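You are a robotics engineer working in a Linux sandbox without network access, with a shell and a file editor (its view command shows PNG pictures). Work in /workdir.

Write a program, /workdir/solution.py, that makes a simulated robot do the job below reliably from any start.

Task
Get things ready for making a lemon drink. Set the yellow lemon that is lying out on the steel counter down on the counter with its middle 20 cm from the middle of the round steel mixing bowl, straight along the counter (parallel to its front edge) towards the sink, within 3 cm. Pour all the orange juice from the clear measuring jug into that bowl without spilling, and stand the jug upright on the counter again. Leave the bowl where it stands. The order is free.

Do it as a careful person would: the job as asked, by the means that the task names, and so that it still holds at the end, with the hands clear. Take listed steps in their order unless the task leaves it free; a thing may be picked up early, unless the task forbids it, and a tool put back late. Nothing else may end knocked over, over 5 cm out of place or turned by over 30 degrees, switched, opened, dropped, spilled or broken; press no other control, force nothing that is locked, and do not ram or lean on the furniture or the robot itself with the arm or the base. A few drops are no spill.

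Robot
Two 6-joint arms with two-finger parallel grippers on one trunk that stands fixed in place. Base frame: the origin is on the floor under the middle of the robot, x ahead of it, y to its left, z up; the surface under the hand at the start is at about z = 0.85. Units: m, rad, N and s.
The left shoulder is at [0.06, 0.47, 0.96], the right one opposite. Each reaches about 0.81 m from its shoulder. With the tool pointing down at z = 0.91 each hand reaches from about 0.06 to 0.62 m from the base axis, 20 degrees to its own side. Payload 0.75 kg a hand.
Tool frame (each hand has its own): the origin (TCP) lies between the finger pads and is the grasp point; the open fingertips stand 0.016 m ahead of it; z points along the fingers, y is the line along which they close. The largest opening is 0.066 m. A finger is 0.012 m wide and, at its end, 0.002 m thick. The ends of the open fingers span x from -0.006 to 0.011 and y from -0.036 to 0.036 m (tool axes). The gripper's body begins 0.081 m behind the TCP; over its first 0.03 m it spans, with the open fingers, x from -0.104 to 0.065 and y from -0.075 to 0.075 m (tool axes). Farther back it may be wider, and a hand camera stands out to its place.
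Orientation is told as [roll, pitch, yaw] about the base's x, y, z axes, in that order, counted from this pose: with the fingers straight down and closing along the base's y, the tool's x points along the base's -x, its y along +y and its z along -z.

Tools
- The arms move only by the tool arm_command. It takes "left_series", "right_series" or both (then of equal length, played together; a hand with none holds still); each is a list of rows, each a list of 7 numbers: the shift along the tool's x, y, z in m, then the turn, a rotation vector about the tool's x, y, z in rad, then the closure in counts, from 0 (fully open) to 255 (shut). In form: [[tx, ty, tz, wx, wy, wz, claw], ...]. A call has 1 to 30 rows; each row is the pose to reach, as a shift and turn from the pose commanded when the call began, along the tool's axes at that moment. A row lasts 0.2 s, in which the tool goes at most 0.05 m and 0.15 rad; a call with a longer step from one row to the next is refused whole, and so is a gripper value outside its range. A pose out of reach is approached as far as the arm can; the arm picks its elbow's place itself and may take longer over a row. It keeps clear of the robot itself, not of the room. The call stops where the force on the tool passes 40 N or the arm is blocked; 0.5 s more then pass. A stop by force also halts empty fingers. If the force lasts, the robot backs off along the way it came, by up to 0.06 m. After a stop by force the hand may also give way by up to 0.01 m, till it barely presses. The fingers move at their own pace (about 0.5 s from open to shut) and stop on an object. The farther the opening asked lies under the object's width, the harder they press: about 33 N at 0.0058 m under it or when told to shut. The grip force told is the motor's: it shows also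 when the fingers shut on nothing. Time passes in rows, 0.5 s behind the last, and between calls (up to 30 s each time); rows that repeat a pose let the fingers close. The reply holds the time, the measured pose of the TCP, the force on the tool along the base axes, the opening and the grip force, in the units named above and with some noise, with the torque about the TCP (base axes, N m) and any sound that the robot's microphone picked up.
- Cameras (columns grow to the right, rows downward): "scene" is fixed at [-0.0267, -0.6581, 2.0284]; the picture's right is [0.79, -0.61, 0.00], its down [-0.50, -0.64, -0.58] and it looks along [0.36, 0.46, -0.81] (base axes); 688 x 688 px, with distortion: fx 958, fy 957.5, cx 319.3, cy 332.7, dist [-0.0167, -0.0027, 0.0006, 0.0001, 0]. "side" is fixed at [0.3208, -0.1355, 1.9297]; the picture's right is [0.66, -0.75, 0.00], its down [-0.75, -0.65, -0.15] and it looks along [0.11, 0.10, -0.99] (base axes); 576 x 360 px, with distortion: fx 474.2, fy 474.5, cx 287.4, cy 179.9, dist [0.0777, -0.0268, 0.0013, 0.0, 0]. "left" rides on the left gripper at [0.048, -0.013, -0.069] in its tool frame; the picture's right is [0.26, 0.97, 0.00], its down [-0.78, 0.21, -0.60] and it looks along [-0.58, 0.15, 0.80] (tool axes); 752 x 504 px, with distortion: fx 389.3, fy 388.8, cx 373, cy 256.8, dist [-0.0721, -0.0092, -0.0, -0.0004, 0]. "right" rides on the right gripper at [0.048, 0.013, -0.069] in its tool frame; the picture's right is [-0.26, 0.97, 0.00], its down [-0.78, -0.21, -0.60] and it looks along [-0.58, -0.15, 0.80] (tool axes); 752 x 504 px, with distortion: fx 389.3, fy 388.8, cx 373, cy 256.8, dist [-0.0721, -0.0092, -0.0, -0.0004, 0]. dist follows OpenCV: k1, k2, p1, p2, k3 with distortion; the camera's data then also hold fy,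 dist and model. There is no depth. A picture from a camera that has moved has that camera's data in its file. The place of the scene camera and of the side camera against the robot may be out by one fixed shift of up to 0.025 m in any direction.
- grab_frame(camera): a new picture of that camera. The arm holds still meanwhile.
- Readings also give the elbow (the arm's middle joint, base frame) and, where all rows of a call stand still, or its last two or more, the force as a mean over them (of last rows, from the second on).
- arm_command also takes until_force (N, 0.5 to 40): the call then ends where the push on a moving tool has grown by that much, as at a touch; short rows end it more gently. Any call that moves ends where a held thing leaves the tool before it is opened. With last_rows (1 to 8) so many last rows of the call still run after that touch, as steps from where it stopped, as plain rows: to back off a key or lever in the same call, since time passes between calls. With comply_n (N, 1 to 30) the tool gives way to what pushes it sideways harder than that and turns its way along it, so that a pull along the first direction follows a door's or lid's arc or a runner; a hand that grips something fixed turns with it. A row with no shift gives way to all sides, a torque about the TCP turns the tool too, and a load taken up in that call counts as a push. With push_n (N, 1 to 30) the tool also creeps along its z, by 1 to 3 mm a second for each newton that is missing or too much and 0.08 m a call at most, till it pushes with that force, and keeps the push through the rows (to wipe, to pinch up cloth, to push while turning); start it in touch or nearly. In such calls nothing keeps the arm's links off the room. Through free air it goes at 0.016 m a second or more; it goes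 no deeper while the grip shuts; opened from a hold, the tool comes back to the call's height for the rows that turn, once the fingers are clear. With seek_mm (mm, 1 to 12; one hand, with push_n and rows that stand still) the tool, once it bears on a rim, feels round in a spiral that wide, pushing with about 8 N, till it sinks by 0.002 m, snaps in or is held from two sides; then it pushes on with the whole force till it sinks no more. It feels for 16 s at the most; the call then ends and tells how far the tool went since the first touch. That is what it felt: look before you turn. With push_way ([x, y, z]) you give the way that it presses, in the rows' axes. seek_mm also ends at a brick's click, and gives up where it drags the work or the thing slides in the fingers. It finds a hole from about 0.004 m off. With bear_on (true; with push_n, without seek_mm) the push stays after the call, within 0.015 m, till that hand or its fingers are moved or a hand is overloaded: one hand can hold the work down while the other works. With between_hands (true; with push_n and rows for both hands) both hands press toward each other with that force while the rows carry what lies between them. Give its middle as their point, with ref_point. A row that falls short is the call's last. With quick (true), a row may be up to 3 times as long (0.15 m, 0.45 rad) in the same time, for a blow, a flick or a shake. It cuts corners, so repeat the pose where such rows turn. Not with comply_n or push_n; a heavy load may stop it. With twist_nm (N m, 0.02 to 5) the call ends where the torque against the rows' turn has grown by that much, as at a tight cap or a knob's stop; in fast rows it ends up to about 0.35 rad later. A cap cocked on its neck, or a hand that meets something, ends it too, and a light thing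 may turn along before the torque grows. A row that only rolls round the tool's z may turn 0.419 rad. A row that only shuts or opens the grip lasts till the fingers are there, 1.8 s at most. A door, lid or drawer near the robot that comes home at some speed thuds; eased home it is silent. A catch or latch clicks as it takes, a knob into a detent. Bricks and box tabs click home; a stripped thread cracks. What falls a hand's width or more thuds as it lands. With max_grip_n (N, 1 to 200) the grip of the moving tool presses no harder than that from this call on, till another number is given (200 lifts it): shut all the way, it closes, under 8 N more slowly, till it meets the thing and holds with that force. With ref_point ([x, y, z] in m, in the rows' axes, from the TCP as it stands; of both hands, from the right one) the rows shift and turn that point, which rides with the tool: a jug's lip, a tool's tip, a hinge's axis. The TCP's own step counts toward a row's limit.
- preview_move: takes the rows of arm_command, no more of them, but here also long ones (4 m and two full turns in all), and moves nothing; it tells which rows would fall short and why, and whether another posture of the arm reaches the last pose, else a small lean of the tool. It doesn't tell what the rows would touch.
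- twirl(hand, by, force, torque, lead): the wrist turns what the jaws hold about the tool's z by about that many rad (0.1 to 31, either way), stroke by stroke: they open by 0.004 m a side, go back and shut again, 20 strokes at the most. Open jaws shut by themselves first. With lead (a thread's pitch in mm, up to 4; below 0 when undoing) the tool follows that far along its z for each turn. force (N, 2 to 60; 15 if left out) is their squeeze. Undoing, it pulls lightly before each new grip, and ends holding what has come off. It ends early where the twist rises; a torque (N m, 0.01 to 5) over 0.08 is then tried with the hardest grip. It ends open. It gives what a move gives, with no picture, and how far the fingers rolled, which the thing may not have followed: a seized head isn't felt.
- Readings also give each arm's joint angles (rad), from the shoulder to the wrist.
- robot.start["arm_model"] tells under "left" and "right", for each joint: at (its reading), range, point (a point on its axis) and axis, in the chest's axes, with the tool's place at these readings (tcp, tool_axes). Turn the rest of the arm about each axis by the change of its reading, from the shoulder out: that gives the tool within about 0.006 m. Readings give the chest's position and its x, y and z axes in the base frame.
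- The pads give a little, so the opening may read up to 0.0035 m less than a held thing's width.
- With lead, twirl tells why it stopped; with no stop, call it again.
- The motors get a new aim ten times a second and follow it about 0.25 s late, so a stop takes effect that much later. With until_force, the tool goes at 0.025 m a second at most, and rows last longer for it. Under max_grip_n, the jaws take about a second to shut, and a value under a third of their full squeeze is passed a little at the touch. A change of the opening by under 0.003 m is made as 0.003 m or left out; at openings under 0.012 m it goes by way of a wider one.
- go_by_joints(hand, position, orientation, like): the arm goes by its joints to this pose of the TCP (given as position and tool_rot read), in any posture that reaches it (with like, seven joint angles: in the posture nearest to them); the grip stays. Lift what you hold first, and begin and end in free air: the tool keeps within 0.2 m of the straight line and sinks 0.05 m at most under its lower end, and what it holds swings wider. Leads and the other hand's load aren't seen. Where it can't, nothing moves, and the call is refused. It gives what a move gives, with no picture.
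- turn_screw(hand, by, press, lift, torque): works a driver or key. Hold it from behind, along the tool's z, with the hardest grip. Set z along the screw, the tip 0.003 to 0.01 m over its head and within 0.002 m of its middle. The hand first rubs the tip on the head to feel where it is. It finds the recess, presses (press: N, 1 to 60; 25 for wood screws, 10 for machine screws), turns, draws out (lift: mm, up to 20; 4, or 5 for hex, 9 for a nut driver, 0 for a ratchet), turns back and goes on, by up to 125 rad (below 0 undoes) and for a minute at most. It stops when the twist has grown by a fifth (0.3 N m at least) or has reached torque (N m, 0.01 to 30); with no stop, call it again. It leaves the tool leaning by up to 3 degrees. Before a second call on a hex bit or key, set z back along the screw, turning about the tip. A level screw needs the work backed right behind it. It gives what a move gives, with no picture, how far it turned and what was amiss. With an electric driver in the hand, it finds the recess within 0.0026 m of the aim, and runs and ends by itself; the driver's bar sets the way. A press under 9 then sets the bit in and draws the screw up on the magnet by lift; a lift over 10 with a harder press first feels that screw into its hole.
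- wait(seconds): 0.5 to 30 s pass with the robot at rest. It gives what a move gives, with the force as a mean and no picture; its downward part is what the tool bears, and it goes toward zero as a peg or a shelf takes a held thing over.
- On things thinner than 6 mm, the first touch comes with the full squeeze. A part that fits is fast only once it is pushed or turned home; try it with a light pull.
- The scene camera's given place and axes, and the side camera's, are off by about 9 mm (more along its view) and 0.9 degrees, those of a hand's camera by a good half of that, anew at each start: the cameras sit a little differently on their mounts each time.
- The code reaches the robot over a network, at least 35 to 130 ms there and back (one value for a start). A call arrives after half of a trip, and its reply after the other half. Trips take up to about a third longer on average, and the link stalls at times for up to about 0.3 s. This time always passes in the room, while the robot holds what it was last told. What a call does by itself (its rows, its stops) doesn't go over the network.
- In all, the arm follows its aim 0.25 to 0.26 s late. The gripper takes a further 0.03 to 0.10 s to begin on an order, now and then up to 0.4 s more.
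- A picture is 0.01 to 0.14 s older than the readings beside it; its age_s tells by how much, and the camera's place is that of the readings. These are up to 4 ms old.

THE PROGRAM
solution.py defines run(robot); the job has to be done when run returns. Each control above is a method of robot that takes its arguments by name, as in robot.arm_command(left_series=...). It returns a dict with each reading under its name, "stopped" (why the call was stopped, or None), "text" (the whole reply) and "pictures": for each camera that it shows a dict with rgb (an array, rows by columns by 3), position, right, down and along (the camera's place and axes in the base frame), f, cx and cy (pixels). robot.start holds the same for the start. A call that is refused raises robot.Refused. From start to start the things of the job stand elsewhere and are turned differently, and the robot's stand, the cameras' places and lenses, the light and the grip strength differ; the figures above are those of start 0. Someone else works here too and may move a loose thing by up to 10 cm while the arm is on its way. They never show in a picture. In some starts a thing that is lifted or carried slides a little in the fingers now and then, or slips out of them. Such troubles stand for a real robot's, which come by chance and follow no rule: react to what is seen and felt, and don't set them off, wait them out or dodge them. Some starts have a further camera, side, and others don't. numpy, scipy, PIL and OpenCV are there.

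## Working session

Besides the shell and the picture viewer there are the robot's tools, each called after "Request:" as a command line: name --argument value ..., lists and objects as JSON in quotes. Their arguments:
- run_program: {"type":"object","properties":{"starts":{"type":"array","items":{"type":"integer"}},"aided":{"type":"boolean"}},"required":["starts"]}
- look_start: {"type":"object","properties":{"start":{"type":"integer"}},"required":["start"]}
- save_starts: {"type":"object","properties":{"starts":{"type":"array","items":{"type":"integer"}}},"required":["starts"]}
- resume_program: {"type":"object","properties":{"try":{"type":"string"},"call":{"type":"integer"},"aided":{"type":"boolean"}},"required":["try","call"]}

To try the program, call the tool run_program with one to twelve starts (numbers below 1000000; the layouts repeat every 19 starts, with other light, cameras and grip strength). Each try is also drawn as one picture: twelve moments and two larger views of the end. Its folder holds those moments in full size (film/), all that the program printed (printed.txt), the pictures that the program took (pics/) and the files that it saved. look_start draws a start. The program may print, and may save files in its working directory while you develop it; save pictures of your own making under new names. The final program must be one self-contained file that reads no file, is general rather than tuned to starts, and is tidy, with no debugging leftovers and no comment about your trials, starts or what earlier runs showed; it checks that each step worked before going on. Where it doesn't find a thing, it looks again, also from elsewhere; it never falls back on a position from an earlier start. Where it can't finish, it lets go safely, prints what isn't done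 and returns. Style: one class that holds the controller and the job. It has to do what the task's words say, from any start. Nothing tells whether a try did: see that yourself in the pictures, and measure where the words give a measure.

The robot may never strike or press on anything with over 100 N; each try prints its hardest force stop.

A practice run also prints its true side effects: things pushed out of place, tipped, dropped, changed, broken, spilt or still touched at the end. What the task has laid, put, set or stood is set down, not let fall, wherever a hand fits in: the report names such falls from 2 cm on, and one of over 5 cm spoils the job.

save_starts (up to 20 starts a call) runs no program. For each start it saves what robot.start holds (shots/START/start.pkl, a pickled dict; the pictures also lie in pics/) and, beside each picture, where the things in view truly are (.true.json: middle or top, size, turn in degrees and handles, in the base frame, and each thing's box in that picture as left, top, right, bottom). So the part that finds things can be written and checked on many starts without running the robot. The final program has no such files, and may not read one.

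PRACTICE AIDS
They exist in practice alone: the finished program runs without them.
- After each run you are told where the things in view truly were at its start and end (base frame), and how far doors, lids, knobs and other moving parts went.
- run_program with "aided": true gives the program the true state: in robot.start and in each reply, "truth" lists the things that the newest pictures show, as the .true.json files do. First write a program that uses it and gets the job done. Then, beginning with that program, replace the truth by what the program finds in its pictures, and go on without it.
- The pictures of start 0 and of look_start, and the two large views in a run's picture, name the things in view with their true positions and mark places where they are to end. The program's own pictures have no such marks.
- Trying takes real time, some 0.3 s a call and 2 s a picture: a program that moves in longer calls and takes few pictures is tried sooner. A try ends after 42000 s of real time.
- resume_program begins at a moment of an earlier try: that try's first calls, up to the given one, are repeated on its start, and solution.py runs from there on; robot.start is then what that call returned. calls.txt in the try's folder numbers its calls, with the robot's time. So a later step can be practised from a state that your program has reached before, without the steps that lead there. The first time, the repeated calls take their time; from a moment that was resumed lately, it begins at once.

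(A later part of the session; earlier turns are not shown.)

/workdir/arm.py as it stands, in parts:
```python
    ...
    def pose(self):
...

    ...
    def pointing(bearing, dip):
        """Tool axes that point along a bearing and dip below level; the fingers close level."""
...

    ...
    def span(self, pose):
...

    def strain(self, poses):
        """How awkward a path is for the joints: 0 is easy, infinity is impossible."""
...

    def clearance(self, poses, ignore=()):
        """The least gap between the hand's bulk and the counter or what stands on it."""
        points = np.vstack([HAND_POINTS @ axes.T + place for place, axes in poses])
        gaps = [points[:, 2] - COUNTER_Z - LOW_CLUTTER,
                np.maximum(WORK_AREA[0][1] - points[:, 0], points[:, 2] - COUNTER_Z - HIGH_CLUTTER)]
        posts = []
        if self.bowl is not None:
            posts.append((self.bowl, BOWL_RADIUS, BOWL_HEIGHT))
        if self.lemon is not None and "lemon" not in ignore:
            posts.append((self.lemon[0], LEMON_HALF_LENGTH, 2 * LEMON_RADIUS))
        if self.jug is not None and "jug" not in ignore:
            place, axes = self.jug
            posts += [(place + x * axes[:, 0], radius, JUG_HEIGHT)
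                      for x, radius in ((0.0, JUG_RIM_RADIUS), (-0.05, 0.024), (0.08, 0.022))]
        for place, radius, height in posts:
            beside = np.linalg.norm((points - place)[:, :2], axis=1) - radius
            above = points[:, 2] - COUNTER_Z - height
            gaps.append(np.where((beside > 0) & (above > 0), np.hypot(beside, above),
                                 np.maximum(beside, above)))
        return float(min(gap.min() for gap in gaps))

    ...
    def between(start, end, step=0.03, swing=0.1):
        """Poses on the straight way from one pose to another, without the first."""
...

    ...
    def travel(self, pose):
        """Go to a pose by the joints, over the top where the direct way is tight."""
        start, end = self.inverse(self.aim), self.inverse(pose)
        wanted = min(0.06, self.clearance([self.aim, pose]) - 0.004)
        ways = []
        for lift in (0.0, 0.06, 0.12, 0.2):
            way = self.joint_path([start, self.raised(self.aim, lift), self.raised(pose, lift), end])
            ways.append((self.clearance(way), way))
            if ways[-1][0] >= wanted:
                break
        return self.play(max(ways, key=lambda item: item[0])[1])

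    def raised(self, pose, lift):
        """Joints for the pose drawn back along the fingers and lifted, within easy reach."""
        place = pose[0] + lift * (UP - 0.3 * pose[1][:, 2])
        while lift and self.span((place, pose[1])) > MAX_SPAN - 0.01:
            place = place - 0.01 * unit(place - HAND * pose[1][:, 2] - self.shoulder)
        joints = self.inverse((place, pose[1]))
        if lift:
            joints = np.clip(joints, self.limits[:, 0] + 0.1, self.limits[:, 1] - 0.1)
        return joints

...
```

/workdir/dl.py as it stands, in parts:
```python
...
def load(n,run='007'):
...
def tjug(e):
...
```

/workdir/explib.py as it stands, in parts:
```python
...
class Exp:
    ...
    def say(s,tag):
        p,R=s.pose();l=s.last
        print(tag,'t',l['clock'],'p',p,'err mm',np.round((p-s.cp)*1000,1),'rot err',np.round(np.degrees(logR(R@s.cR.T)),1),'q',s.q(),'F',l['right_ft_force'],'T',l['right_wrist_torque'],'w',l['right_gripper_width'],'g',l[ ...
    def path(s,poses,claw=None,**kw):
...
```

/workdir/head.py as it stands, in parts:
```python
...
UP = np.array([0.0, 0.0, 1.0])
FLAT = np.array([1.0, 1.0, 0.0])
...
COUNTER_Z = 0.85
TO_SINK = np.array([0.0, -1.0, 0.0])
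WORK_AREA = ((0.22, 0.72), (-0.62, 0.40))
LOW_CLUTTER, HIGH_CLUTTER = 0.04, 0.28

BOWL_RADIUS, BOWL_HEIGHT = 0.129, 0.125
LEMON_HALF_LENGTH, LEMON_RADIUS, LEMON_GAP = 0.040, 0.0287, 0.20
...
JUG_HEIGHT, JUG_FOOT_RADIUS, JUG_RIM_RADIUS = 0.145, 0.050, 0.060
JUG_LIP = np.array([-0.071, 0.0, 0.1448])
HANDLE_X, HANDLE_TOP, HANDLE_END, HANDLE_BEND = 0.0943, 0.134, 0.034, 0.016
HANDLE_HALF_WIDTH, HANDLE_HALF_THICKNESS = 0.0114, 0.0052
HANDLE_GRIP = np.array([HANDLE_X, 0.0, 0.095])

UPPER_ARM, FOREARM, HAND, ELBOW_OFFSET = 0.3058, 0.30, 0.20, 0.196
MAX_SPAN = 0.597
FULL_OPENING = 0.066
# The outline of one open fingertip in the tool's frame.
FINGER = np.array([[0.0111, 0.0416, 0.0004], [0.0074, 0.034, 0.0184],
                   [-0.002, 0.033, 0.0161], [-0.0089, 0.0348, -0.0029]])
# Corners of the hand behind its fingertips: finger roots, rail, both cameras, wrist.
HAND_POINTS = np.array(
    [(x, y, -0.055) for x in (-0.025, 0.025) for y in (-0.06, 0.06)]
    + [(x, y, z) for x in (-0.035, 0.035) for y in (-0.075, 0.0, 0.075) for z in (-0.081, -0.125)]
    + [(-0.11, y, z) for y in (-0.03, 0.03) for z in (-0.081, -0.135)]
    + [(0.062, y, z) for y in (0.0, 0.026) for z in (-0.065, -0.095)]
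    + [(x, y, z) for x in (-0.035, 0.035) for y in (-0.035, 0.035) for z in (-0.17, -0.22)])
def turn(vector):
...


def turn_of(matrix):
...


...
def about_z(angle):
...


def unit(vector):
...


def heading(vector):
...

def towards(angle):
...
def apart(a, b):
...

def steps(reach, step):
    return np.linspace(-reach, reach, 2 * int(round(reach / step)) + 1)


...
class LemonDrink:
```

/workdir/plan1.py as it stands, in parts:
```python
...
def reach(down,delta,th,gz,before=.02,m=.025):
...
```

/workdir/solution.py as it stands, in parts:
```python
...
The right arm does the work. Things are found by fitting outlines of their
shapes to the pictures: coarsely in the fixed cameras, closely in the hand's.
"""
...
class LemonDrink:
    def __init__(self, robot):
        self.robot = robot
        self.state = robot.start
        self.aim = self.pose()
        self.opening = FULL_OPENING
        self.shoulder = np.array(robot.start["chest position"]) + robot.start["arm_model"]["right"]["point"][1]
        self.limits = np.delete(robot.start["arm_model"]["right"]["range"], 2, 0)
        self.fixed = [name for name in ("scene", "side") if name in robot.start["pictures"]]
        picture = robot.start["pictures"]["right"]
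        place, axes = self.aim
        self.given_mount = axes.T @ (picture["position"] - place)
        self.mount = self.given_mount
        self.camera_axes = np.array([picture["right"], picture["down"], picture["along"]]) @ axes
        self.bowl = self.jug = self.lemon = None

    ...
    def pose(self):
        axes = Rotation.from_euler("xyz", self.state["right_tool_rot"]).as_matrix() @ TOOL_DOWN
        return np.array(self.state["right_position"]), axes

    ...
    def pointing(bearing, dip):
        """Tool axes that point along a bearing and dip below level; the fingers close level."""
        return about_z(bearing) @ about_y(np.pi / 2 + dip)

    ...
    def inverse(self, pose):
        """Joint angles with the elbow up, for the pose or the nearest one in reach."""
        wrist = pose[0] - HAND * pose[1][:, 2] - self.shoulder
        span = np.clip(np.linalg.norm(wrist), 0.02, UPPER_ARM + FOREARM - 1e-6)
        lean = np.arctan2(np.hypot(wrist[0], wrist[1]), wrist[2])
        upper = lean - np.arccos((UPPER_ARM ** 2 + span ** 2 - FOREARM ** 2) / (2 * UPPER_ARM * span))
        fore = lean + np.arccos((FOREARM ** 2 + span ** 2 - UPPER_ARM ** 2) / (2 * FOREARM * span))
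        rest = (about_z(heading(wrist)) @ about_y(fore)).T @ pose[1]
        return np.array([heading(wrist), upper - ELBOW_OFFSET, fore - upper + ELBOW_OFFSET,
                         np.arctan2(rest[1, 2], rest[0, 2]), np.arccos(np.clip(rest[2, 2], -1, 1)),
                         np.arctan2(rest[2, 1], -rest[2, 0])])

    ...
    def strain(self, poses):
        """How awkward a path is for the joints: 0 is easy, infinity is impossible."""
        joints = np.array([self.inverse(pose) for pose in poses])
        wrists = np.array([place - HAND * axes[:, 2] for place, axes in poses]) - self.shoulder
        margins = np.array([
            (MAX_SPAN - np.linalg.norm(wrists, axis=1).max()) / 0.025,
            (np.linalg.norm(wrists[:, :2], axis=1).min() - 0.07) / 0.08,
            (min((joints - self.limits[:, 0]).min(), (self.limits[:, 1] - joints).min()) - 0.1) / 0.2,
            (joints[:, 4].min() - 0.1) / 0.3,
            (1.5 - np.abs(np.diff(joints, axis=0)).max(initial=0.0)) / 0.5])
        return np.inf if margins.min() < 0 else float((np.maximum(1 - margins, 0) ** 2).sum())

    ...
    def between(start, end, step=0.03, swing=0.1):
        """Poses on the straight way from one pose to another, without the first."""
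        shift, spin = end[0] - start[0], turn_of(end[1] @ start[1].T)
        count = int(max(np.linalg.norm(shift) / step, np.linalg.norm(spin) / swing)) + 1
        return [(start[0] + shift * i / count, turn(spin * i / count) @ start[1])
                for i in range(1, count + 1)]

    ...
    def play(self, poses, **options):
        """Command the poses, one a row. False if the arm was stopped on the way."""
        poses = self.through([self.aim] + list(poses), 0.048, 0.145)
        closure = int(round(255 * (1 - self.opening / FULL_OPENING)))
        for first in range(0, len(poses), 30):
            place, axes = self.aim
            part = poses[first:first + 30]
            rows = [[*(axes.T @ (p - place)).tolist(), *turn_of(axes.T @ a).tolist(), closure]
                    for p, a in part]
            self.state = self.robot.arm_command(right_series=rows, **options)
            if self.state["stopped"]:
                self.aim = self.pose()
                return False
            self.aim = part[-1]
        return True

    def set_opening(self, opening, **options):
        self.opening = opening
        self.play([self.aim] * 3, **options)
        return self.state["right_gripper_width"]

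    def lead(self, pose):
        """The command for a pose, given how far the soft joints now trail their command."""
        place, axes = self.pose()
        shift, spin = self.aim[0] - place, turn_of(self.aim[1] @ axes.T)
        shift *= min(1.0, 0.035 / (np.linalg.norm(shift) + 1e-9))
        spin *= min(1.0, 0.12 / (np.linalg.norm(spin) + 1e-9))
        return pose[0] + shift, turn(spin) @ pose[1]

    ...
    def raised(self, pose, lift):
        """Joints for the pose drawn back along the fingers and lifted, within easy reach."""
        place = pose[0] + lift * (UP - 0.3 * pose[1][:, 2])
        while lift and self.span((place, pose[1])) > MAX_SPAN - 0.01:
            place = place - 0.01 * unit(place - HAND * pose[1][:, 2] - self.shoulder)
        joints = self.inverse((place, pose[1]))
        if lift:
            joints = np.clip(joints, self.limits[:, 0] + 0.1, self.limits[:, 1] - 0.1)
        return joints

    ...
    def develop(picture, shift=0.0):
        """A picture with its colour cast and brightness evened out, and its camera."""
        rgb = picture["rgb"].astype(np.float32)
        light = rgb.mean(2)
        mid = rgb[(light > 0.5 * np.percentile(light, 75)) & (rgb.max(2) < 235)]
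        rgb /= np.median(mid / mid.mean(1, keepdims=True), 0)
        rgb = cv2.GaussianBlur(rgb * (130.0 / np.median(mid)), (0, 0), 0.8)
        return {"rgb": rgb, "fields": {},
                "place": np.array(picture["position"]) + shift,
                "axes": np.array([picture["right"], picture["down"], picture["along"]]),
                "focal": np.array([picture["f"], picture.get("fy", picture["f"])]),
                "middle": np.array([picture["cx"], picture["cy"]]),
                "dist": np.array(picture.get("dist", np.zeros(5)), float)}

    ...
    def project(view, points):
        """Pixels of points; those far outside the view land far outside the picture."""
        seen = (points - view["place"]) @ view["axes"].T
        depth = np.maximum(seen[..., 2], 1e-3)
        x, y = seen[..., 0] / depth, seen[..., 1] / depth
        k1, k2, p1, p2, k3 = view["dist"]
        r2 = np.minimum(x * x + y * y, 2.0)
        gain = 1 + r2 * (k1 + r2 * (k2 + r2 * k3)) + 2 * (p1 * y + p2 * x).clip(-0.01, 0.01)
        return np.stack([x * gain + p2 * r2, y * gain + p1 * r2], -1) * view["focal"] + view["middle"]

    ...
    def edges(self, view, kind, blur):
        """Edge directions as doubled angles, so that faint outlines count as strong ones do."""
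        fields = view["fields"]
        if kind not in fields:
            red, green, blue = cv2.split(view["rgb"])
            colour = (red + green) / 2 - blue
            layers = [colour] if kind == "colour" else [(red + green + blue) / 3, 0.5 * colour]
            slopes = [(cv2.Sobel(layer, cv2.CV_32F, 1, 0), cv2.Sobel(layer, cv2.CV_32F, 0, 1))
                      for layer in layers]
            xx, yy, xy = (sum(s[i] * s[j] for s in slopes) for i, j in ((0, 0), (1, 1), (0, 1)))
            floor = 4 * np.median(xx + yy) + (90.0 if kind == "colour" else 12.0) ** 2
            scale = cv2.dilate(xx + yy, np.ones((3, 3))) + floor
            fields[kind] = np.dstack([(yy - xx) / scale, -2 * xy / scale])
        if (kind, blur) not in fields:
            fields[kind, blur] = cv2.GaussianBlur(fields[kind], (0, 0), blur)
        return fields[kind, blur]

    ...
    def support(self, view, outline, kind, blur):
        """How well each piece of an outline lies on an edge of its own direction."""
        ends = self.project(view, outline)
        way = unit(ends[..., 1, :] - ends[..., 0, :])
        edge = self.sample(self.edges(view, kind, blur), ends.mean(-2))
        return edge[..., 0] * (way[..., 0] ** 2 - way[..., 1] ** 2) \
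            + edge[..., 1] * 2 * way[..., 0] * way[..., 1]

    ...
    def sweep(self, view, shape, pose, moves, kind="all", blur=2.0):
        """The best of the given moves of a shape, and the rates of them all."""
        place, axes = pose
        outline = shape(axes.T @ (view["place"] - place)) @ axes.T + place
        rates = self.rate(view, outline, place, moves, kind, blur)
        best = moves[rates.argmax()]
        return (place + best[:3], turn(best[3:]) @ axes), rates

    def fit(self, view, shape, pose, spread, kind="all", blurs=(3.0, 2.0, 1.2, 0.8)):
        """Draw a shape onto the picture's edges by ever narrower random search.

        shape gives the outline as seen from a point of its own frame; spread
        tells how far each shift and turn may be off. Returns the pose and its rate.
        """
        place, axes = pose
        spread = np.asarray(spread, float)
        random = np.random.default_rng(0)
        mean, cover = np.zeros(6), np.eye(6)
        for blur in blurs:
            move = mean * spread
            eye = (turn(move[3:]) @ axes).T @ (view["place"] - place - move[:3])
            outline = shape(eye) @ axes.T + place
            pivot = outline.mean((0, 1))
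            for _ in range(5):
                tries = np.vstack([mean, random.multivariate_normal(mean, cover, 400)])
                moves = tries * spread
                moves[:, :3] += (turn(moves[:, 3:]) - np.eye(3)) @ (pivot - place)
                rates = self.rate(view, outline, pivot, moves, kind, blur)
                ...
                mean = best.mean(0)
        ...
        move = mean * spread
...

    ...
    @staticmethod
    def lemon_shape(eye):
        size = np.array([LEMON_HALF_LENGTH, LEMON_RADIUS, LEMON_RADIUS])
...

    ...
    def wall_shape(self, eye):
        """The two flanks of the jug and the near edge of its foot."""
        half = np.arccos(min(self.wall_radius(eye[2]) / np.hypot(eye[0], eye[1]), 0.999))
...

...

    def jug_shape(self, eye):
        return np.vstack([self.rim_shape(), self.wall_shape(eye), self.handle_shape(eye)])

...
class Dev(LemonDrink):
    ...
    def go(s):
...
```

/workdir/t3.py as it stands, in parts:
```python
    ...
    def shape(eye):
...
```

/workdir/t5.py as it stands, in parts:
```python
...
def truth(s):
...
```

```bash
cd /workdir && python3 - <<'EOF'
exec(open('/workdir/dl.py').read())
for n in S:
    log,c=load(n)
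    print(n,{k:round(float(np.abs(np.array(t['centre'])-log[-1]['truth'][k]['centre']).max()),3) for k,t in log[0]['truth'].items() if 'centre' in t and k in('lemon','printed measuring jug','steel mixing bowl')})
print(c.limits,c.shoulder)
import json,glob
for s in range(19):
    T={}
    for f in glob.glob(f'shots/{s}/pics/*.true.json'):
        for t in json.load(open(f))['things']: T[t['name']]=t
    J=tjug({'truth':T});print(s,'jug',J[0][:2],round(np.degrees(heading(J[1][:,0]))),'lemon',T['lemon']['centre'][:2],T['lemon']['yaw'],'bowl',T['steel mixing bowl']['centre'][:2])
for k,t in T.items(): print(k,t.get('centre',t.get('top')),t.get('size'))
EOF
```

```text
20 {'lemon': 0.0, 'printed measuring jug': 0.0, 'steel mixing bowl': 0.0}
21 {'lemon': 0.0, 'printed measuring jug': 0.0, 'steel mixing bowl': 0.0}
23 {'lemon': 0.0, 'printed measuring jug': 0.0, 'steel mixing bowl': 0.0}
25 {'lemon': 0.0, 'printed measuring jug': 0.0, 'steel mixing bowl': 0.0}
26 {'lemon': 0.0, 'printed measuring jug': 0.0, 'steel mixing bowl': 0.0}
28 {'lemon': 0.0, 'printed measuring jug': 0.0, 'steel mixing bowl': 0.0}
34 {'lemon': 0.0, 'printed measuring jug': 0.0, 'steel mixing bowl': 0.0}
35 {'lemon': 0.0, 'printed measuring jug': 0.0, 'steel mixing bowl': 0.0}
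[[-3.054  3.054]
 [-1.815  1.222]
 [ 0.035  3.107]
 [-3.054  3.054]
 [-1.833  2.199]
 [-3.054  3.054]] [ 0.06 -0.47  0.96]
0 jug [ 0.522 -0.243] -142 lemon [0.372, -0.073] -173.0 bowl [0.486, 0.18]
1 jug [ 0.319 -0.296] 73 lemon [0.314, -0.042] -102.0 bowl [0.471, 0.209]
2 jug [ 0.336 -0.336] 50 lemon [0.369, -0.124] -46.0 bowl [0.487, 0.105]
3 jug [ 0.451 -0.213] -79 lemon [0.329, -0.076] -178.0 bowl [0.473, 0.159]
4 jug [ 0.355 -0.461] 10 lemon [0.32, -0.1] -90.0 bowl [0.461, 0.087]
5 jug [ 0.379 -0.209] 86 lemon [0.318, 0.014] 171.0 bowl [0.473, 0.23]
6 jug [ 0.432 -0.309] 58 lemon [0.406, -0.094] -123.0 bowl [0.506, 0.194]
7 jug [ 0.405 -0.377] -57 lemon [0.349, -0.094] -27.0 bowl [0.481, 0.197]
8 jug [ 0.339 -0.399] 9 lemon [0.402, -0.146] 91.0 bowl [0.456, 0.093]
9 jug [ 0.545 -0.214] 60 lemon [0.436, -0.022] -126.0 bowl [0.537, 0.207]
10 jug [ 0.327 -0.257] -59 lemon [0.337, -0.041] -166.0 bowl [0.485, 0.189]
11 jug [ 0.452 -0.293] 12 lemon [0.356, -0.099] 106.0 bowl [0.478, 0.142]
12 jug [ 0.386 -0.266] 73 lemon [0.394, -0.043] -72.0 bowl [0.459, 0.213]
13 jug [ 0.488 -0.296] -71 lemon [0.392, -0.129] -69.0 bowl [0.466, 0.1]
14 jug [ 0.429 -0.382] 122 lemon [0.435, -0.147] -115.0 bowl [0.506, 0.096]
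15 jug [ 0.459 -0.245] 169 lemon [0.35, -0.047] -50.0 bowl [0.503, 0.174]
16 jug [ 0.432 -0.18 ] 168 lemon [0.439, -0.035] -61.0 bowl [0.518, 0.207]
17 jug [ 0.456 -0.414] -114 lemon [0.389, -0.1] -90.0 bowl [0.502, 0.101]
18 jug [ 0.375 -0.382] 93 lemon [0.304, -0.05] -90.0 bowl [0.465, 0.17]
lemon [0.304, -0.05, 0.878] [0.084, 0.058, 0.057]
steel counter top [0.625, -0.38, 0.85] [1.72, 0.7]
printed measuring jug [0.374, -0.369, 0.922] [0.173, 0.12, 0.145]
steel mixing bowl [0.465, 0.17, 0.912] [0.26, 0.256, 0.125]
nail brush [0.544, -0.45, 0.867] [0.095, 0.036, 0.034]
scouring pad [0.6, 0.42, 0.855] None
dish brush [0.554, -0.64, 0.87] [0.25, 0.05, 0.039]
```

```bash
cd /workdir && python3 - <<'EOF'
h=open('head.py').read()
h=h.replace("LOW_CLUTTER, HIGH_CLUTTER = 0.04, 0.28\n","# Small things may lie anywhere on the counter, tall ones stand along its back.\nLOW_CLUTTER, HIGH_CLUTTER, CLUTTER_X = 0.04, 0.28, 0.68\n")
open('head.py','w').write(h)
a=open('arm.py').read()
i=a.index("    def clearance(");j=a.index("        posts = []")
a=a[:i]+'''    def clearance(self, poses, ignore=(), body=HAND_POINTS, floor=LOW_CLUTTER):
        """The least gap between the hand, or another body, and the counter or what stands on it."""
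        points = np.vstack([body @ axes.T + place for place, axes in poses])
        gaps = [points[:, 2] - COUNTER_Z - floor,
                np.maximum(CLUTTER_X - points[:, 0], points[:, 2] - COUNTER_Z - HIGH_CLUTTER)]
'''+a[j:]
open('arm.py','w').write(a)
EOF
cat > plan.py <<'EOF'

    # ------------------------------------------------------------- planning

    def cost(self, poses, ignore=(), floor=LOW_CLUTTER):
        """Strain and tightness of a path of the hand; infinite where it can't be taken."""
        return self.strain(poses) + tightness(self.clearance(poses, ignore, floor=floor))

    def swung(self, start, end):
        """Poses from one to another that turn about the vertical, the wrist on an arc round the shoulder."""
        arcs, leans = [], []
        for place, axes in (start, end):
            wrist = place - HAND * axes[:, 2] - self.shoulder
            aside = heading(about_z(-heading(wrist) - np.pi / 2) @ axes[:, 1])
            arcs.append([np.linalg.norm(wrist[:2]), wrist[2], heading(wrist), aside])
            leans.append(about_z(-heading(wrist) - aside) @ axes)
        change, spin = np.subtract(arcs[1], arcs[0]), turn_of(leans[1] @ leans[0].T)
        count = int(max(np.linalg.norm(end[0] - start[0]) / 0.02, abs(change[2:]).sum() / 0.07, 1))
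        poses = []
        for share in np.linspace(0, 1, count + 1):
            radius, height, azimuth, aside = arcs[0] + share * change
            axes = about_z(azimuth + aside) @ turn(share * spin) @ leans[0]
            poses.append((self.shoulder + radius * towards(azimuth) + height * UP + HAND * axes[:, 2], axes))
        return poses

    def jug_hold(self, side, dip):
        """The jug's pose in the tool's frame when the bar of its handle is pinched from one side."""
        axes = self.pointing(side * np.pi / 2, dip).T
        return -axes @ HANDLE_GRIP - GRIP_DEPTH * UP, axes

    def tipping(self, side, swing, skew, short):
        """Poses of the jug for each degree of the pour.

        It is tipped across the arm's line (swing), a little askew of its spout
        (skew) and short of the bowl's middle, all of which save reach.
        """
        outward = unit((self.bowl - self.shoulder) * FLAT)
        way = heading(outward) + side * swing
        first_drop = np.arctan((JUG_HEIGHT - self.level) / 0.075) - 0.22
        poses = []
        for tilt in np.radians(np.arange(FULL_TILT + 1)):
            axes = turn(tilt * towards(way + np.pi / 2)) @ about_z(way + np.pi - side * skew)
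            foot = JUG_HEIGHT * np.cos(tilt) + (JUG_LIP[0] + JUG_FOOT_RADIUS) * np.sin(tilt)
            lip = (self.bowl - 0.02 * towards(way) + (BOWL_HEIGHT + POUR_GAP + max(foot, 0.0)) * UP
                   - (short + 0.14 * max(1 - tilt / first_drop, 0.0)) * outward)
            poses.append((lip - axes @ JUG_LIP, axes))
        return poses

    def plan_tipping(self, side, hold):
        """The cost and the tool's poses of the easiest pour with this hold."""
        options = []
        for swing, skew, short in itertools.product((1.57, 1.4, 1.2), (0.0, 0.2, 0.35, 0.45), np.arange(0, 0.07, 0.01)):
            options.append(((skew / 0.35) ** 2 + (short / 0.03) ** 2 + (1.57 - swing), (swing, skew, short)))
        best = (np.inf, None)
        for cost, style in sorted(options):
            if cost >= best[0]:
                break
            poses = [tool_for(jug, hold) for jug in self.tipping(side, *style)]
            if max(self.span(pose) for pose in poses[::5]) < MAX_SPAN:
                cost += 4 * self.cost(poses[::5], ("jug",))
                best = min(best, (cost, poses, style), key=lambda item: item[0])
        return best

    def plan_carry(self, start, end, hold):
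        """The cost and the poses of a lift of the jug and its swing to a pose in the air."""
        body = JUG_POINTS @ hold[1].T + hold[0]
        options = []
        for lift in (0.17, 0.12, 0.085):
            top = raised(start, lift)
            rise, swing = self.between(start, top, 0.02), self.swung(top, end)
            cost = self.cost(rise + swing[1:], ("jug",)) + tightness(self.clearance(swing, ("jug",), body))
            options.append((cost, rise + swing[1:]))
        return min(options, key=lambda item: item[0])

    def plan_grips(self):
        """The ways to take the jug as (cost, side, dip), the best first."""
        options = []
        for side, dip in itertools.product((1, -1), np.radians([20, 25, 32, 40, 50])):
            grip = tool_for(self.jug, self.jug_hold(side, dip))
            path = [drawn_back(grip, back) for back in np.linspace(JUG_STANDOFF, 0, 4)] + [raised(grip, 0.04)]
            options.append((self.cost(path, ("jug",)) + ((dip - 0.44) / 0.25) ** 2, side, dip))
        return sorted(option for option in options if np.isfinite(option[0]))

    def plan_pour(self):
        """The side and dip of the best hold that can carry the jug to the bowl and pour, or None."""
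        best = (np.inf, None)
        for cost, side, dip in self.plan_grips():
            if cost >= best[0]:
                break
            hold = self.jug_hold(side, dip)
            tipping, poses = self.plan_tipping(side, hold)[:2]
            if poses:
                cost += tipping + self.plan_carry(tool_for(self.jug, hold), poses[0], hold)[0]
                best = min(best, (cost, (side, dip)), key=lambda item: item[0])
        return best

    def lemon_grips(self, place, bearings, standoff):
        """The ways to hold the lemon at a place on the counter as (cost, dip, pose), the best first."""
        options = []
        for (bearing, fault), dip in itertools.product(bearings, np.radians(np.arange(45, 116, 10))):
            grip = drawn_back((place, self.pointing(bearing, dip)), 0.002)
            path = [drawn_back(grip, standoff), drawn_back(grip, standoff / 2), grip, raised(grip, LEMON_LIFT)]
            options.append((fault + self.cost(path, ("lemon",), 0.0) + ((dip - 1.15) / 0.6) ** 2, dip, grip))
        return sorted((option for option in options if np.isfinite(option[0])), key=lambda item: item[0])

    def plan_lemon(self, goal):
        """The tool's poses for taking the lemon and for laying it at the goal, or None."""
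        place, axes = self.lemon
        along = [(heading(axes[:, 0]) + end + aside, (aside / 0.25) ** 2)
                 for end in (0, np.pi) for aside in (0, 0.2, -0.2, 0.35, -0.35)]
        takes = self.lemon_grips(place, along, LEMON_STANDOFF)
        lays = self.lemon_grips(goal, [(bearing, 0) for bearing in np.arange(0, 6.28, 0.26)], 0.08)
        pairs = [(take[0] + lay[0] + ((take[1] - lay[1]) / 0.25) ** 2, take[2], lay[2])
                 for take in takes for lay in lays if abs(take[1] - lay[1]) < 0.6]
        best = (np.inf, None)
        for cost, take, lay in sorted(pairs, key=lambda item: item[0])[:150]:
            if cost >= best[0]:
                break
            cost += self.plan_lemon_carry(take, lay)[0]
            best = min(best, (cost, (take, lay)), key=lambda item: item[0])
        return best

    def plan_lemon_carry(self, take, lay):
        """The cost and the poses of the lowest free way between two poses of the held lemon."""
        options = []
        for lift in (LEMON_LIFT, 0.19):
            top = raised(take, lift)
            swing = self.swung(top, raised(lay, lift))
            poses = self.between(take, top, 0.015) + swing[1:] + self.between(swing[-1], raised(lay, 0.015), 0.015)
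            gap = self.clearance(swing, ("lemon",), np.zeros((1, 3)), -1.0) - LEMON_HALF_LENGTH
            options.append((self.cost(poses, ("lemon",), 0.0) + tightness(gap) + 30 * (lift - LEMON_LIFT), poses))
        return min(options, key=lambda item: item[0])
EOF
python3 - <<'EOF'
h=open('/workdir/head.py').read()
h=h.replace('''HANDLE_GRIP = np.array([HANDLE_X, 0.0, 0.095])
''','''HANDLE_GRIP = np.array([HANDLE_X, 0.0, 0.095])
JUG_POINTS = np.array([(radius * np.cos(angle), radius * np.sin(angle), height)
                       for radius, height in ((JUG_FOOT_RADIUS, 0.0), (-JUG_LIP[0], JUG_HEIGHT))
                       for angle in np.linspace(0, 2 * np.pi, 12, endpoint=False)])

JUG_STANDOFF, GRIP_DEPTH, POUR_GAP, FULL_TILT = 0.10, 0.004, 0.035, 115
LEMON_STANDOFF, LEMON_LIFT = 0.12, 0.035
''')
h=h.replace('''def steps(''','''def raised(pose, lift):
    return pose[0] + lift * UP, pose[1]


def drawn_back(pose, distance):
    return pose[0] - distance * pose[1][:, 2], pose[1]


def tool_for(thing, hold):
    """The tool's pose that puts a held thing in a pose; hold is the thing's pose in the tool's frame."""
    axes = thing[1] @ hold[1].T
    return thing[0] - axes @ hold[0], axes


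def tightness(gap):
    return np.inf if gap < 0.01 else max(1 - gap / 0.04, 0.0) ** 2 * 4


def steps(''')
open('/workdir/head.py','w').write(h)
a=open('/workdir/arm.py').read()
a=a.replace("self.raised(","self.lifted_joints(").replace("def raised(","def lifted_joints(")
open('/workdir/arm.py','w').write(a)
EOF
cat > tp.py <<'EOF'
import pickle,sys,json,glob,time
exec(''.join(open(f).read() for f in('head.py','arm.py','vision.py','plan.py')))
np.set_printoptions(precision=3,suppress=True,linewidth=200)
class Fake:
    def __init__(s,start): s.start=start
c=LemonDrink(Fake(pickle.load(open('shots/0/start.pkl','rb'))));c.level=.028
def layout(s):
    T={}
    for f in glob.glob(f'shots/{s}/pics/*.true.json'):
        for t in json.load(open(f))['things']: T[t['name']]=t
    j=T['printed measuring jug'];y=np.radians(j['yaw']);p=np.array(j['centre'])-.0133*towards(y);p[2]=.85
    c.jug=(p,about_z(y));c.lemon=(np.array(T['lemon']['centre']),about_z(np.radians(T['lemon']['yaw'])));c.bowl=np.array(T['steel mixing bowl']['centre']);c.bowl[2]=.85
if __name__=='__main__':
  for s in range(19):
    layout(s);t=time.time();cost,plan=c.plan_pour();txt='NO POUR '+str(c.plan_grips())
    if plan:
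        side,dip=plan;hold=c.jug_hold(side,dip);tc,poses,style=c.plan_tipping(side,hold);cc,carry=c.plan_carry(tool_for(c.jug,hold),poses[0],hold)
        left=min(np.linalg.norm((JUG_POINTS@hold[1].T+hold[0])@a.T+p-[.3,.47,1.2],axis=1).min() for p,a in poses)
        txt=f'side {side} dip {np.degrees(dip):.0f} cost {cost:.1f} tip {tc:.1f} carry {cc:.1f} style {np.array(style)} span {max(map(c.span,poses)):.3f} left {left:.2f}'
    t1=time.time();cost,lp=c.plan_lemon(c.bowl+.2*TO_SINK+LEMON_RADIUS*UP)
    d=lambda p:(round(np.degrees(heading(p[1][:,1])-np.pi/2)),round(np.degrees(np.arctan2(-p[1][2,2],-p[1][2,0]))))
    print(s,txt,'| lemon',round(cost,1),lp and (d(lp[0]),d(lp[1])),round(t1-t,1),round(time.time()-t1,1))
EOF
python3 tp.py
```

```text
0 side 1 dip 25 cost 2.3 tip 1.7 carry 0.0 style [1.4  0.35 0.02] span 0.574 left 0.33 | lemon 0.4 ((7, 55), (45, 55)) 1.1 0.1
1 side -1 dip 25 cost 3.4 tip 2.5 carry 0.3 style [1.4  0.45 0.02] span 0.577 left 0.23 | lemon 0.7 ((78, 65), (74, 65)) 1.2 0.1
2 side -1 dip 32 cost 1.0 tip 0.6 carry 0.0 style [1.4  0.2  0.01] span 0.569 left 0.29 | lemon 0.9 ((-46, 65), (45, 55)) 0.1 0.2
3 side 1 dip 25 cost 1.9 tip 1.2 carry 0.1 style [1.4  0.35 0.  ] span 0.569 left 0.33 | lemon 3.6 ((-178, 85), (60, 75)) 0.5 0.3
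4 side -1 dip 32 cost 0.7 tip 0.3 carry 0.1 style [1.57 0.2  0.  ] span 0.563 left 0.28 | lemon 0.5 ((90, 55), (74, 55)) 0.2 0.1
5 side -1 dip 25 cost 4.6 tip 3.7 carry 0.3 style [1.4  0.45 0.04] span 0.577 left 0.22 | lemon 1.2 ((-9, 55), (45, 55)) 1.4 0.1
6 side -1 dip 25 cost 3.7 tip 2.8 carry 0.3 style [1.4  0.45 0.03] span 0.574 left 0.25 | lemon 0.8 ((57, 65), (74, 55)) 1.4 0.1
7 side 1 dip 25 cost 3.3 tip 2.3 carry 0.4 style [1.4  0.35 0.03] span 0.575 left 0.31 | lemon 0.4 ((-207, 55), (89, 55)) 1.2 0.1
8 side 1 dip 32 cost 0.7 tip 0.3 carry 0.1 style [1.57 0.2  0.  ] span 0.565 left 0.37 | lemon 0.4 ((-269, 55), (89, 55)) 0.2 0.1
9 side -1 dip 25 cost 6.9 tip 5.2 carry 1.0 style [1.4  0.45 0.05] span 0.582 left 0.25 | lemon 0.6 ((54, 55), (45, 55)) 1.3 0.1
10 side 1 dip 25 cost 3.9 tip 2.1 carry 0.5 style [1.4  0.35 0.02] span 0.580 left 0.32 | lemon 0.4 ((14, 55), (45, 55)) 1.1 0.1
11 side 1 dip 32 cost 2.5 tip 1.2 carry 0.0 style [1.57 0.35 0.01] span 0.576 left 0.35 | lemon 0.6 ((-254, 65), (89, 65)) 0.6 0.1
12 side -1 dip 25 cost 3.2 tip 2.3 carry 0.3 style [1.4  0.45 0.02] span 0.575 left 0.22 | lemon 1.6 ((-252, 75), (74, 65)) 1.3 0.1
13 side 1 dip 32 cost 1.6 tip 0.4 carry 0.5 style [1.57 0.2  0.  ] span 0.575 left 0.37 | lemon 1.4 ((-249, 75), (74, 65)) 0.2 0.1
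14 side -1 dip 32 cost 2.8 tip 0.6 carry 0.9 style [1.4  0.2  0.01] span 0.573 left 0.30 | lemon 0.7 ((65, 65), (89, 65)) 0.2 0.1
15 side -1 dip 25 cost 2.4 tip 1.8 carry 0.0 style [1.4  0.35 0.02] span 0.578 left 0.25 | lemon 0.8 ((-230, 65), (74, 65)) 1.0 0.1
16 side -1 dip 20 cost 4.5 tip 3.1 carry 0.0 style [1.4  0.45 0.03] span 0.579 left 0.24 | lemon inf None 1.6 0.1
17 side 1 dip 32 cost 0.9 tip 0.6 carry 0.0 style [1.4  0.2  0.01] span 0.574 left 0.39 | lemon 0.4 ((90, 55), (74, 55)) 0.2 0.1
18 side -1 dip 32 cost 1.9 tip 1.6 carry 0.0 style [1.4  0.35 0.02] span 0.574 left 0.25 | lemon 0.4 ((90, 55), (89, 55)) 0.6 0.1
```

```bash
cd /workdir && cat > tp2.py <<'EOF'
exec(open('tp.py').read().split("if __name__")[0])
rng=np.random.default_rng(int(sys.argv[1]));mv=float(sys.argv[2]);N=0;bad=0
for i in range(int(sys.argv[3])):
    layout(rng.integers(19))
    a=rng.uniform(0,6.28);p=c.jug[0]+mv*towards(a);y=rng.uniform(-np.pi,np.pi)
    if p[0]<.32 or p[0]>.58 or min(apart(p+x*towards(y),c.lemon[0])-r for x,r in((0,.06),(.08,.02)))<.06: continue
    c.jug=(p,about_z(y));N+=1
    g=c.plan_grips();cost,plan=c.plan_pour()
    if not plan:
        bad+=1;L=c.lemon;c.lemon=None;c2=c.plan_pour()[0];g2=c.plan_grips();c.lemon=L
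        print('jug',p[:2],'r %.2f'%apart(p,c.shoulder),'yaw rel radial',round((np.degrees(y-heading(p-c.shoulder))+180)%360-180),'grips',[(round(a,1),s,round(np.degrees(d))) for a,s,d in g[:3]],'without lemon',round(c2,1),len(g2),flush=True)
print(N,bad)
EOF
python3 tp2.py 1 0 150 > a.txt & python3 tp2.py 2 .1 200 > b.txt; wait; cat a.txt b.txt
```

```text
jug [ 0.432 -0.18 ] r 0.47 yaw rel radial -99 grips [(np.float64(3.1), 1, 50)] without lemon inf 1
jug [ 0.522 -0.243] r 0.52 yaw rel radial -31 grips [] without lemon inf 0
jug [ 0.545 -0.214] r 0.55 yaw rel radial 13 grips [] without lemon inf 0
jug [ 0.545 -0.214] r 0.55 yaw rel radial 102 grips [(np.float64(1.9), -1, 40), (np.float64(3.0), -1, 50)] without lemon inf 2
jug [ 0.459 -0.245] r 0.46 yaw rel radial 1 grips [] without lemon inf 0
137 5
jug [ 0.332 -0.316] r 0.31 yaw rel radial 111 grips [(np.float64(3.4), -1, 50)] without lemon inf 1
jug [ 0.508 -0.306] r 0.48 yaw rel radial 0 grips [] without lemon inf 0
jug [ 0.451 -0.18 ] r 0.49 yaw rel radial -102 grips [(np.float64(3.1), 1, 50)] without lemon inf 1
jug [ 0.528 -0.205] r 0.54 yaw rel radial -45 grips [] without lemon inf 0
jug [ 0.531 -0.195] r 0.55 yaw rel radial 11 grips [] without lemon inf 0
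jug [ 0.474 -0.219] r 0.48 yaw rel radial -103 grips [(np.float64(3.1), 1, 50)] without lemon inf 1
jug [ 0.515 -0.328] r 0.48 yaw rel radial -11 grips [] without lemon inf 0
jug [ 0.508 -0.322] r 0.47 yaw rel radial -5 grips [] without lemon inf 0
jug [ 0.539 -0.243] r 0.53 yaw rel radial 2 grips [] without lemon inf 0
134 9
```

```bash
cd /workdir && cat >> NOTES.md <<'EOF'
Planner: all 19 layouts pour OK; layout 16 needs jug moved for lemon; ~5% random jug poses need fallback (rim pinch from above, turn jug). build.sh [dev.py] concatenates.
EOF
cat > head.py <<'EOF'
"""Pour the orange juice into the mixing bowl and lay the lemon 20 cm beside it.

The right arm does the work. Things are found by fitting the outlines of their
shapes to the pictures: coarsely in the fixed cameras, closely in the hand's.
A pose is a pair of a place and a matrix whose columns are its axes.
"""
import itertools

import cv2
import numpy as np
from scipy.spatial.transform import Rotation

UP = np.array([0.0, 0.0, 1.0])
FLAT = np.array([1.0, 1.0, 0.0])
SHIFT_X, SHIFT_Y, SHIFT_Z, TURN_X, TURN_Y, TURN_Z = np.eye(6)

# The counter runs along y. Small things may lie anywhere on it, tall ones stand along its back.
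COUNTER_Z = 0.85
TO_SINK = np.array([0.0, -1.0, 0.0])
WORK_AREA = ((0.22, 0.72), (-0.62, 0.40))
STANDING_ROOM = ((0.39, 0.45), (-0.44, 0.0))
LOW_CLUTTER, HIGH_CLUTTER, CLUTTER_X = 0.04, 0.28, 0.68

BOWL_RADIUS, BOWL_HEIGHT = 0.129, 0.125
LEMON_HALF_LENGTH, LEMON_RADIUS = 0.040, 0.0287
LEMON_GAP, LEMON_TOLERANCE = 0.20, 0.03

# The jug's frame lies in the middle of its foot, with x towards the handle.
JUG_HEIGHT, JUG_FOOT_RADIUS, JUG_RIM_RADIUS = 0.145, 0.050, 0.060
JUG_LIP = np.array([-0.071, 0.0, 0.1448])
JUG_POINTS = np.array([(radius * np.cos(angle), radius * np.sin(angle), height)
                       for radius, height in ((JUG_FOOT_RADIUS, 0.0), (-JUG_LIP[0], JUG_HEIGHT))
                       for angle in np.linspace(0, 2 * np.pi, 12, endpoint=False)])
HANDLE_X, HANDLE_TOP, HANDLE_END, HANDLE_BEND = 0.0943, 0.134, 0.034, 0.016
HANDLE_HALF_WIDTH, HANDLE_HALF_THICKNESS = 0.0114, 0.0052
HANDLE_GRIP = np.array([HANDLE_X, 0.0, 0.095])

TOOL_DOWN = np.diag([-1.0, 1.0, -1.0])
UPPER_ARM, FOREARM, HAND, ELBOW_OFFSET = 0.3058, 0.30, 0.20, 0.196
MAX_SPAN = 0.597
FULL_OPENING = 0.066
# The outline of one open fingertip in the tool's frame.
FINGER = np.array([[0.0111, 0.0416, 0.0004], [0.0074, 0.034, 0.0184],
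                   [-0.002, 0.033, 0.0161], [-0.0089, 0.0348, -0.0029]])
# Corners of the hand behind its fingertips: finger roots, rail, what stands out to both sides, wrist.
HAND_POINTS = np.array(
    [(x, y, -0.055) for x in (-0.025, 0.025) for y in (-0.06, 0.06)]
    + [(x, y, z) for x in (-0.035, 0.035) for y in (-0.075, 0.0, 0.075) for z in (-0.081, -0.125)]
    + [(-0.11, y, z) for y in (-0.03, 0.03) for z in (-0.081, -0.135)]
    + [(0.062, y, z) for y in (0.0, 0.026) for z in (-0.065, -0.095)]
    + [(x, y, z) for x in (-0.035, 0.035) for y in (-0.035, 0.035) for z in (-0.17, -0.22)])

JUG_STANDOFF, JUG_OPENING, GRIP_DEPTH = 0.10, 0.033, 0.004
POUR_GAP, FULL_TILT = 0.035, 116
LEMON_LIFT, LEMON_SQUEEZE = 0.035, 15
ROUNDS = 8


def turn(vector):
    return Rotation.from_rotvec(vector).as_matrix()


def turn_of(matrix):
    return Rotation.from_matrix(matrix).as_rotvec()


def about_y(angle):
    c, s = np.cos(angle), np.sin(angle)
    return np.array([[c, 0.0, s], [0.0, 1.0, 0.0], [-s, 0.0, c]])


def about_z(angle):
    c, s = np.cos(angle), np.sin(angle)
    return np.array([[c, -s, 0.0], [s, c, 0.0], [0.0, 0.0, 1.0]])


def unit(vector):
    return vector / (np.linalg.norm(vector, axis=-1, keepdims=True) + 1e-12)


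def heading(vector):
    return float(np.arctan2(vector[1], vector[0]))


def towards(angle):
    return np.array([np.cos(angle), np.sin(angle), 0.0])


def apart(a, b):
    return float(np.linalg.norm((a - b)[:2]))


def inside(place, area):
    return all(low <= value <= high for value, (low, high) in zip(place, area))


def raised(pose, lift):
    return pose[0] + lift * UP, pose[1]


def drawn_back(pose, distance):
    return pose[0] - distance * pose[1][:, 2], pose[1]


def turned(pose, pivot, rotation):
    return pivot + rotation @ (pose[0] - pivot), rotation @ pose[1]


def tool_for(thing, hold):
    """The tool's pose that puts a held thing in a pose; hold is the thing's pose in the tool's frame."""
    axes = thing[1] @ hold[1].T
    return thing[0] - axes @ hold[0], axes


def tightness(gap):
    return np.inf if gap < 0.01 else 4 * max(1 - gap / 0.04, 0.0) ** 2


def cheapest(options):
    """Of (cost, plan) pairs the one that costs least; its plan is None if none is possible."""
    cost, plan = min(options, key=lambda option: option[0], default=(np.inf, None))
    return cost, plan if np.isfinite(cost) else None


def ranked(options):
    return sorted((option for option in options if np.isfinite(option[0])), key=lambda option: option[0])


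def steps(reach, step):
    return np.linspace(-reach, reach, 2 * int(round(reach / step)) + 1)


def grid(*ranges):
    """Moves (three shifts, three turns) from one (way, values) pair for each dimension."""
    ways = np.array([way for way, _ in ranges], float)
    return np.array(list(itertools.product(*(values for _, values in ranges)))) @ ways


def ring(radius, height, angles):
    return np.stack([radius * np.cos(angles), radius * np.sin(angles), height + 0 * angles], -1)


def pieces(points):
    return np.stack([points[:-1], points[1:]], 1)


def line(start, end, count):
    return pieces(np.linspace(start, end, count + 1))


class LemonDrink:
    """The arm's controller, its eyes and the job. A step that fails raises RuntimeError."""

    def __init__(self, robot):
        self.robot = robot
        self.state = robot.start
        model, pictures = robot.start["arm_model"]["right"], robot.start["pictures"]
        self.shoulder = np.array(robot.start["chest position"]) + model["point"][1]
        self.limits = np.delete(model["range"], 2, 0)
        self.aim = place, axes = self.pose()
        self.opening = self.release = FULL_OPENING
        self.held_width = None

        picture = pictures["right"]
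        self.camera_axes = np.array([picture["right"], picture["down"], picture["along"]]) @ axes
        self.given_mount = self.mount = axes.T @ (picture["position"] - place)
        self.mount_rate = 0.3

        # For each fixed camera: where it last saw things, and how far that is from where the hand finds them.
        self.shifts = {name: np.zeros(3) for name in ("scene", "side") if name in pictures}
        self.seen_bowl, self.seen_lemon = {}, {}
        self.bowl = self.jug = self.lemon = None
        self.bowl_checked = False
        self.level = 0.0
        self.poured = False
        self.lemon_miss = np.inf
EOF
cat > arm.py <<'EOF'

    # ----------------------------------------------------------- kinematics

    def pose(self):
        axes = Rotation.from_euler("xyz", self.state["right_tool_rot"]).as_matrix() @ TOOL_DOWN
        return np.array(self.state["right_position"]), axes

    @staticmethod
    def pointing(bearing, dip):
        """Tool axes that point along a bearing and dip below level; the fingers close level."""
        return about_z(bearing) @ about_y(np.pi / 2 + dip)

    def wrist(self, pose):
        return pose[0] - HAND * pose[1][:, 2] - self.shoulder

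    def forward(self, joints):
        waist, shoulder, elbow, twist, bend, roll = joints
        upper = about_z(waist) @ about_y(shoulder + ELBOW_OFFSET)
        fore = about_z(waist) @ about_y(shoulder + elbow)
        axes = fore @ about_z(twist) @ about_y(bend) @ about_z(roll)
        return self.shoulder + UPPER_ARM * upper[:, 2] + FOREARM * fore[:, 2] + HAND * axes[:, 2], axes

    def inverse(self, pose):
        """Joint angles with the elbow up, for the pose or the nearest one in reach."""
        wrist = self.wrist(pose)
        span = min(max(np.linalg.norm(wrist), 0.02), UPPER_ARM + FOREARM - 1e-6)
        lean = np.arctan2(np.hypot(wrist[0], wrist[1]), wrist[2])
        upper = lean - np.arccos((UPPER_ARM ** 2 + span ** 2 - FOREARM ** 2) / (2 * UPPER_ARM * span))
        fore = lean + np.arccos((FOREARM ** 2 + span ** 2 - UPPER_ARM ** 2) / (2 * FOREARM * span))
        rest = (about_z(heading(wrist)) @ about_y(fore)).T @ pose[1]
        return np.array([heading(wrist), upper - ELBOW_OFFSET, fore - upper + ELBOW_OFFSET,
                         heading(rest[:, 2]), np.arctan2(np.hypot(rest[0, 2], rest[1, 2]), rest[2, 2]),
                         np.arctan2(rest[2, 1], -rest[2, 0])])

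    def strain(self, poses):
        """How awkward a path is for the joints: 0 is easy, infinity is impossible."""
        wrists = np.array([self.wrist(pose) for pose in poses])
        slack = MAX_SPAN - np.linalg.norm(wrists, axis=1).max()
        if slack < 0:
            return np.inf
        joints = np.array([self.inverse(pose) for pose in poses])
        margins = np.array([
            slack / 0.025,
            (np.linalg.norm(wrists[:, :2], axis=1).min() - 0.07) / 0.08,
            (min((joints - self.limits[:, 0]).min(), (self.limits[:, 1] - joints).min()) - 0.1) / 0.2,
            (joints[:, 4].min() - 0.1) / 0.3,
            (1.5 - np.abs(np.diff(joints, axis=0)).max(initial=0.0)) / 0.5])
        return np.inf if margins.min() < 0 else float((np.maximum(1 - margins, 0) ** 2).sum())

    def clearance(self, poses, ignore=None, floor=LOW_CLUTTER, body=HAND_POINTS):
        """The least gap between the hand, or another body, and the counter or what stands on it."""
        points = np.vstack([body @ axes.T + place for place, axes in poses])
        gaps = [points[:, 2] - COUNTER_Z - floor,
                np.maximum(CLUTTER_X - points[:, 0], points[:, 2] - COUNTER_Z - HIGH_CLUTTER)]
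        posts = []
        if self.bowl is not None:
            posts.append((self.bowl, BOWL_RADIUS, BOWL_HEIGHT))
        if self.lemon is not None and ignore != "lemon":
            posts.append((self.lemon[0], LEMON_HALF_LENGTH, 2 * LEMON_RADIUS))
        if self.jug is not None and ignore != "jug":
            place, axes = self.jug
            posts += [(place + x * axes[:, 0], radius, JUG_HEIGHT)
                      for x, radius in ((0.0, JUG_RIM_RADIUS), (-0.05, 0.024), (0.08, 0.022))]
        for place, radius, height in posts:
            beside = np.linalg.norm((points - place)[:, :2], axis=1) - radius
            above = points[:, 2] - COUNTER_Z - height
            gaps.append(np.where((beside > 0) & (above > 0), np.hypot(beside, above),
                                 np.maximum(beside, above)))
        return float(min(gap.min() for gap in gaps))

    def cost(self, poses, ignore=None, floor=LOW_CLUTTER):
        return self.strain(poses) + tightness(self.clearance(poses, ignore, floor))

    # --------------------------------------------------------------- moving

    @staticmethod
    def between(start, end, step=0.03, swing=0.1):
        """Poses on the straight way from one pose to another, without the first."""
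        shift, spin = end[0] - start[0], turn_of(end[1] @ start[1].T)
        count = int(max(np.linalg.norm(shift) / step, np.linalg.norm(spin) / swing)) + 1
        return [(start[0] + shift * i / count, turn(spin * i / count) @ start[1])
                for i in range(1, count + 1)]

    def swung(self, start, end):
        """Poses that turn about the vertical, the wrist on an arc round the shoulder; without the first."""
        arcs, leans = [], []
        for pose in (start, end):
            wrist = self.wrist(pose)
            aside = heading(about_z(-heading(wrist) - np.pi / 2) @ pose[1][:, 1])
            arcs.append([np.linalg.norm(wrist[:2]), wrist[2], heading(wrist), aside])
            leans.append(about_z(-heading(wrist) - aside) @ pose[1])
        change, spin = np.subtract(arcs[1], arcs[0]), turn_of(leans[1] @ leans[0].T)
        count = int(max(np.linalg.norm(end[0] - start[0]) / 0.016, abs(change[2:]).sum() / 0.07)) + 2
        poses = []
        for share in np.linspace(0, 1, count + 1)[1:]:
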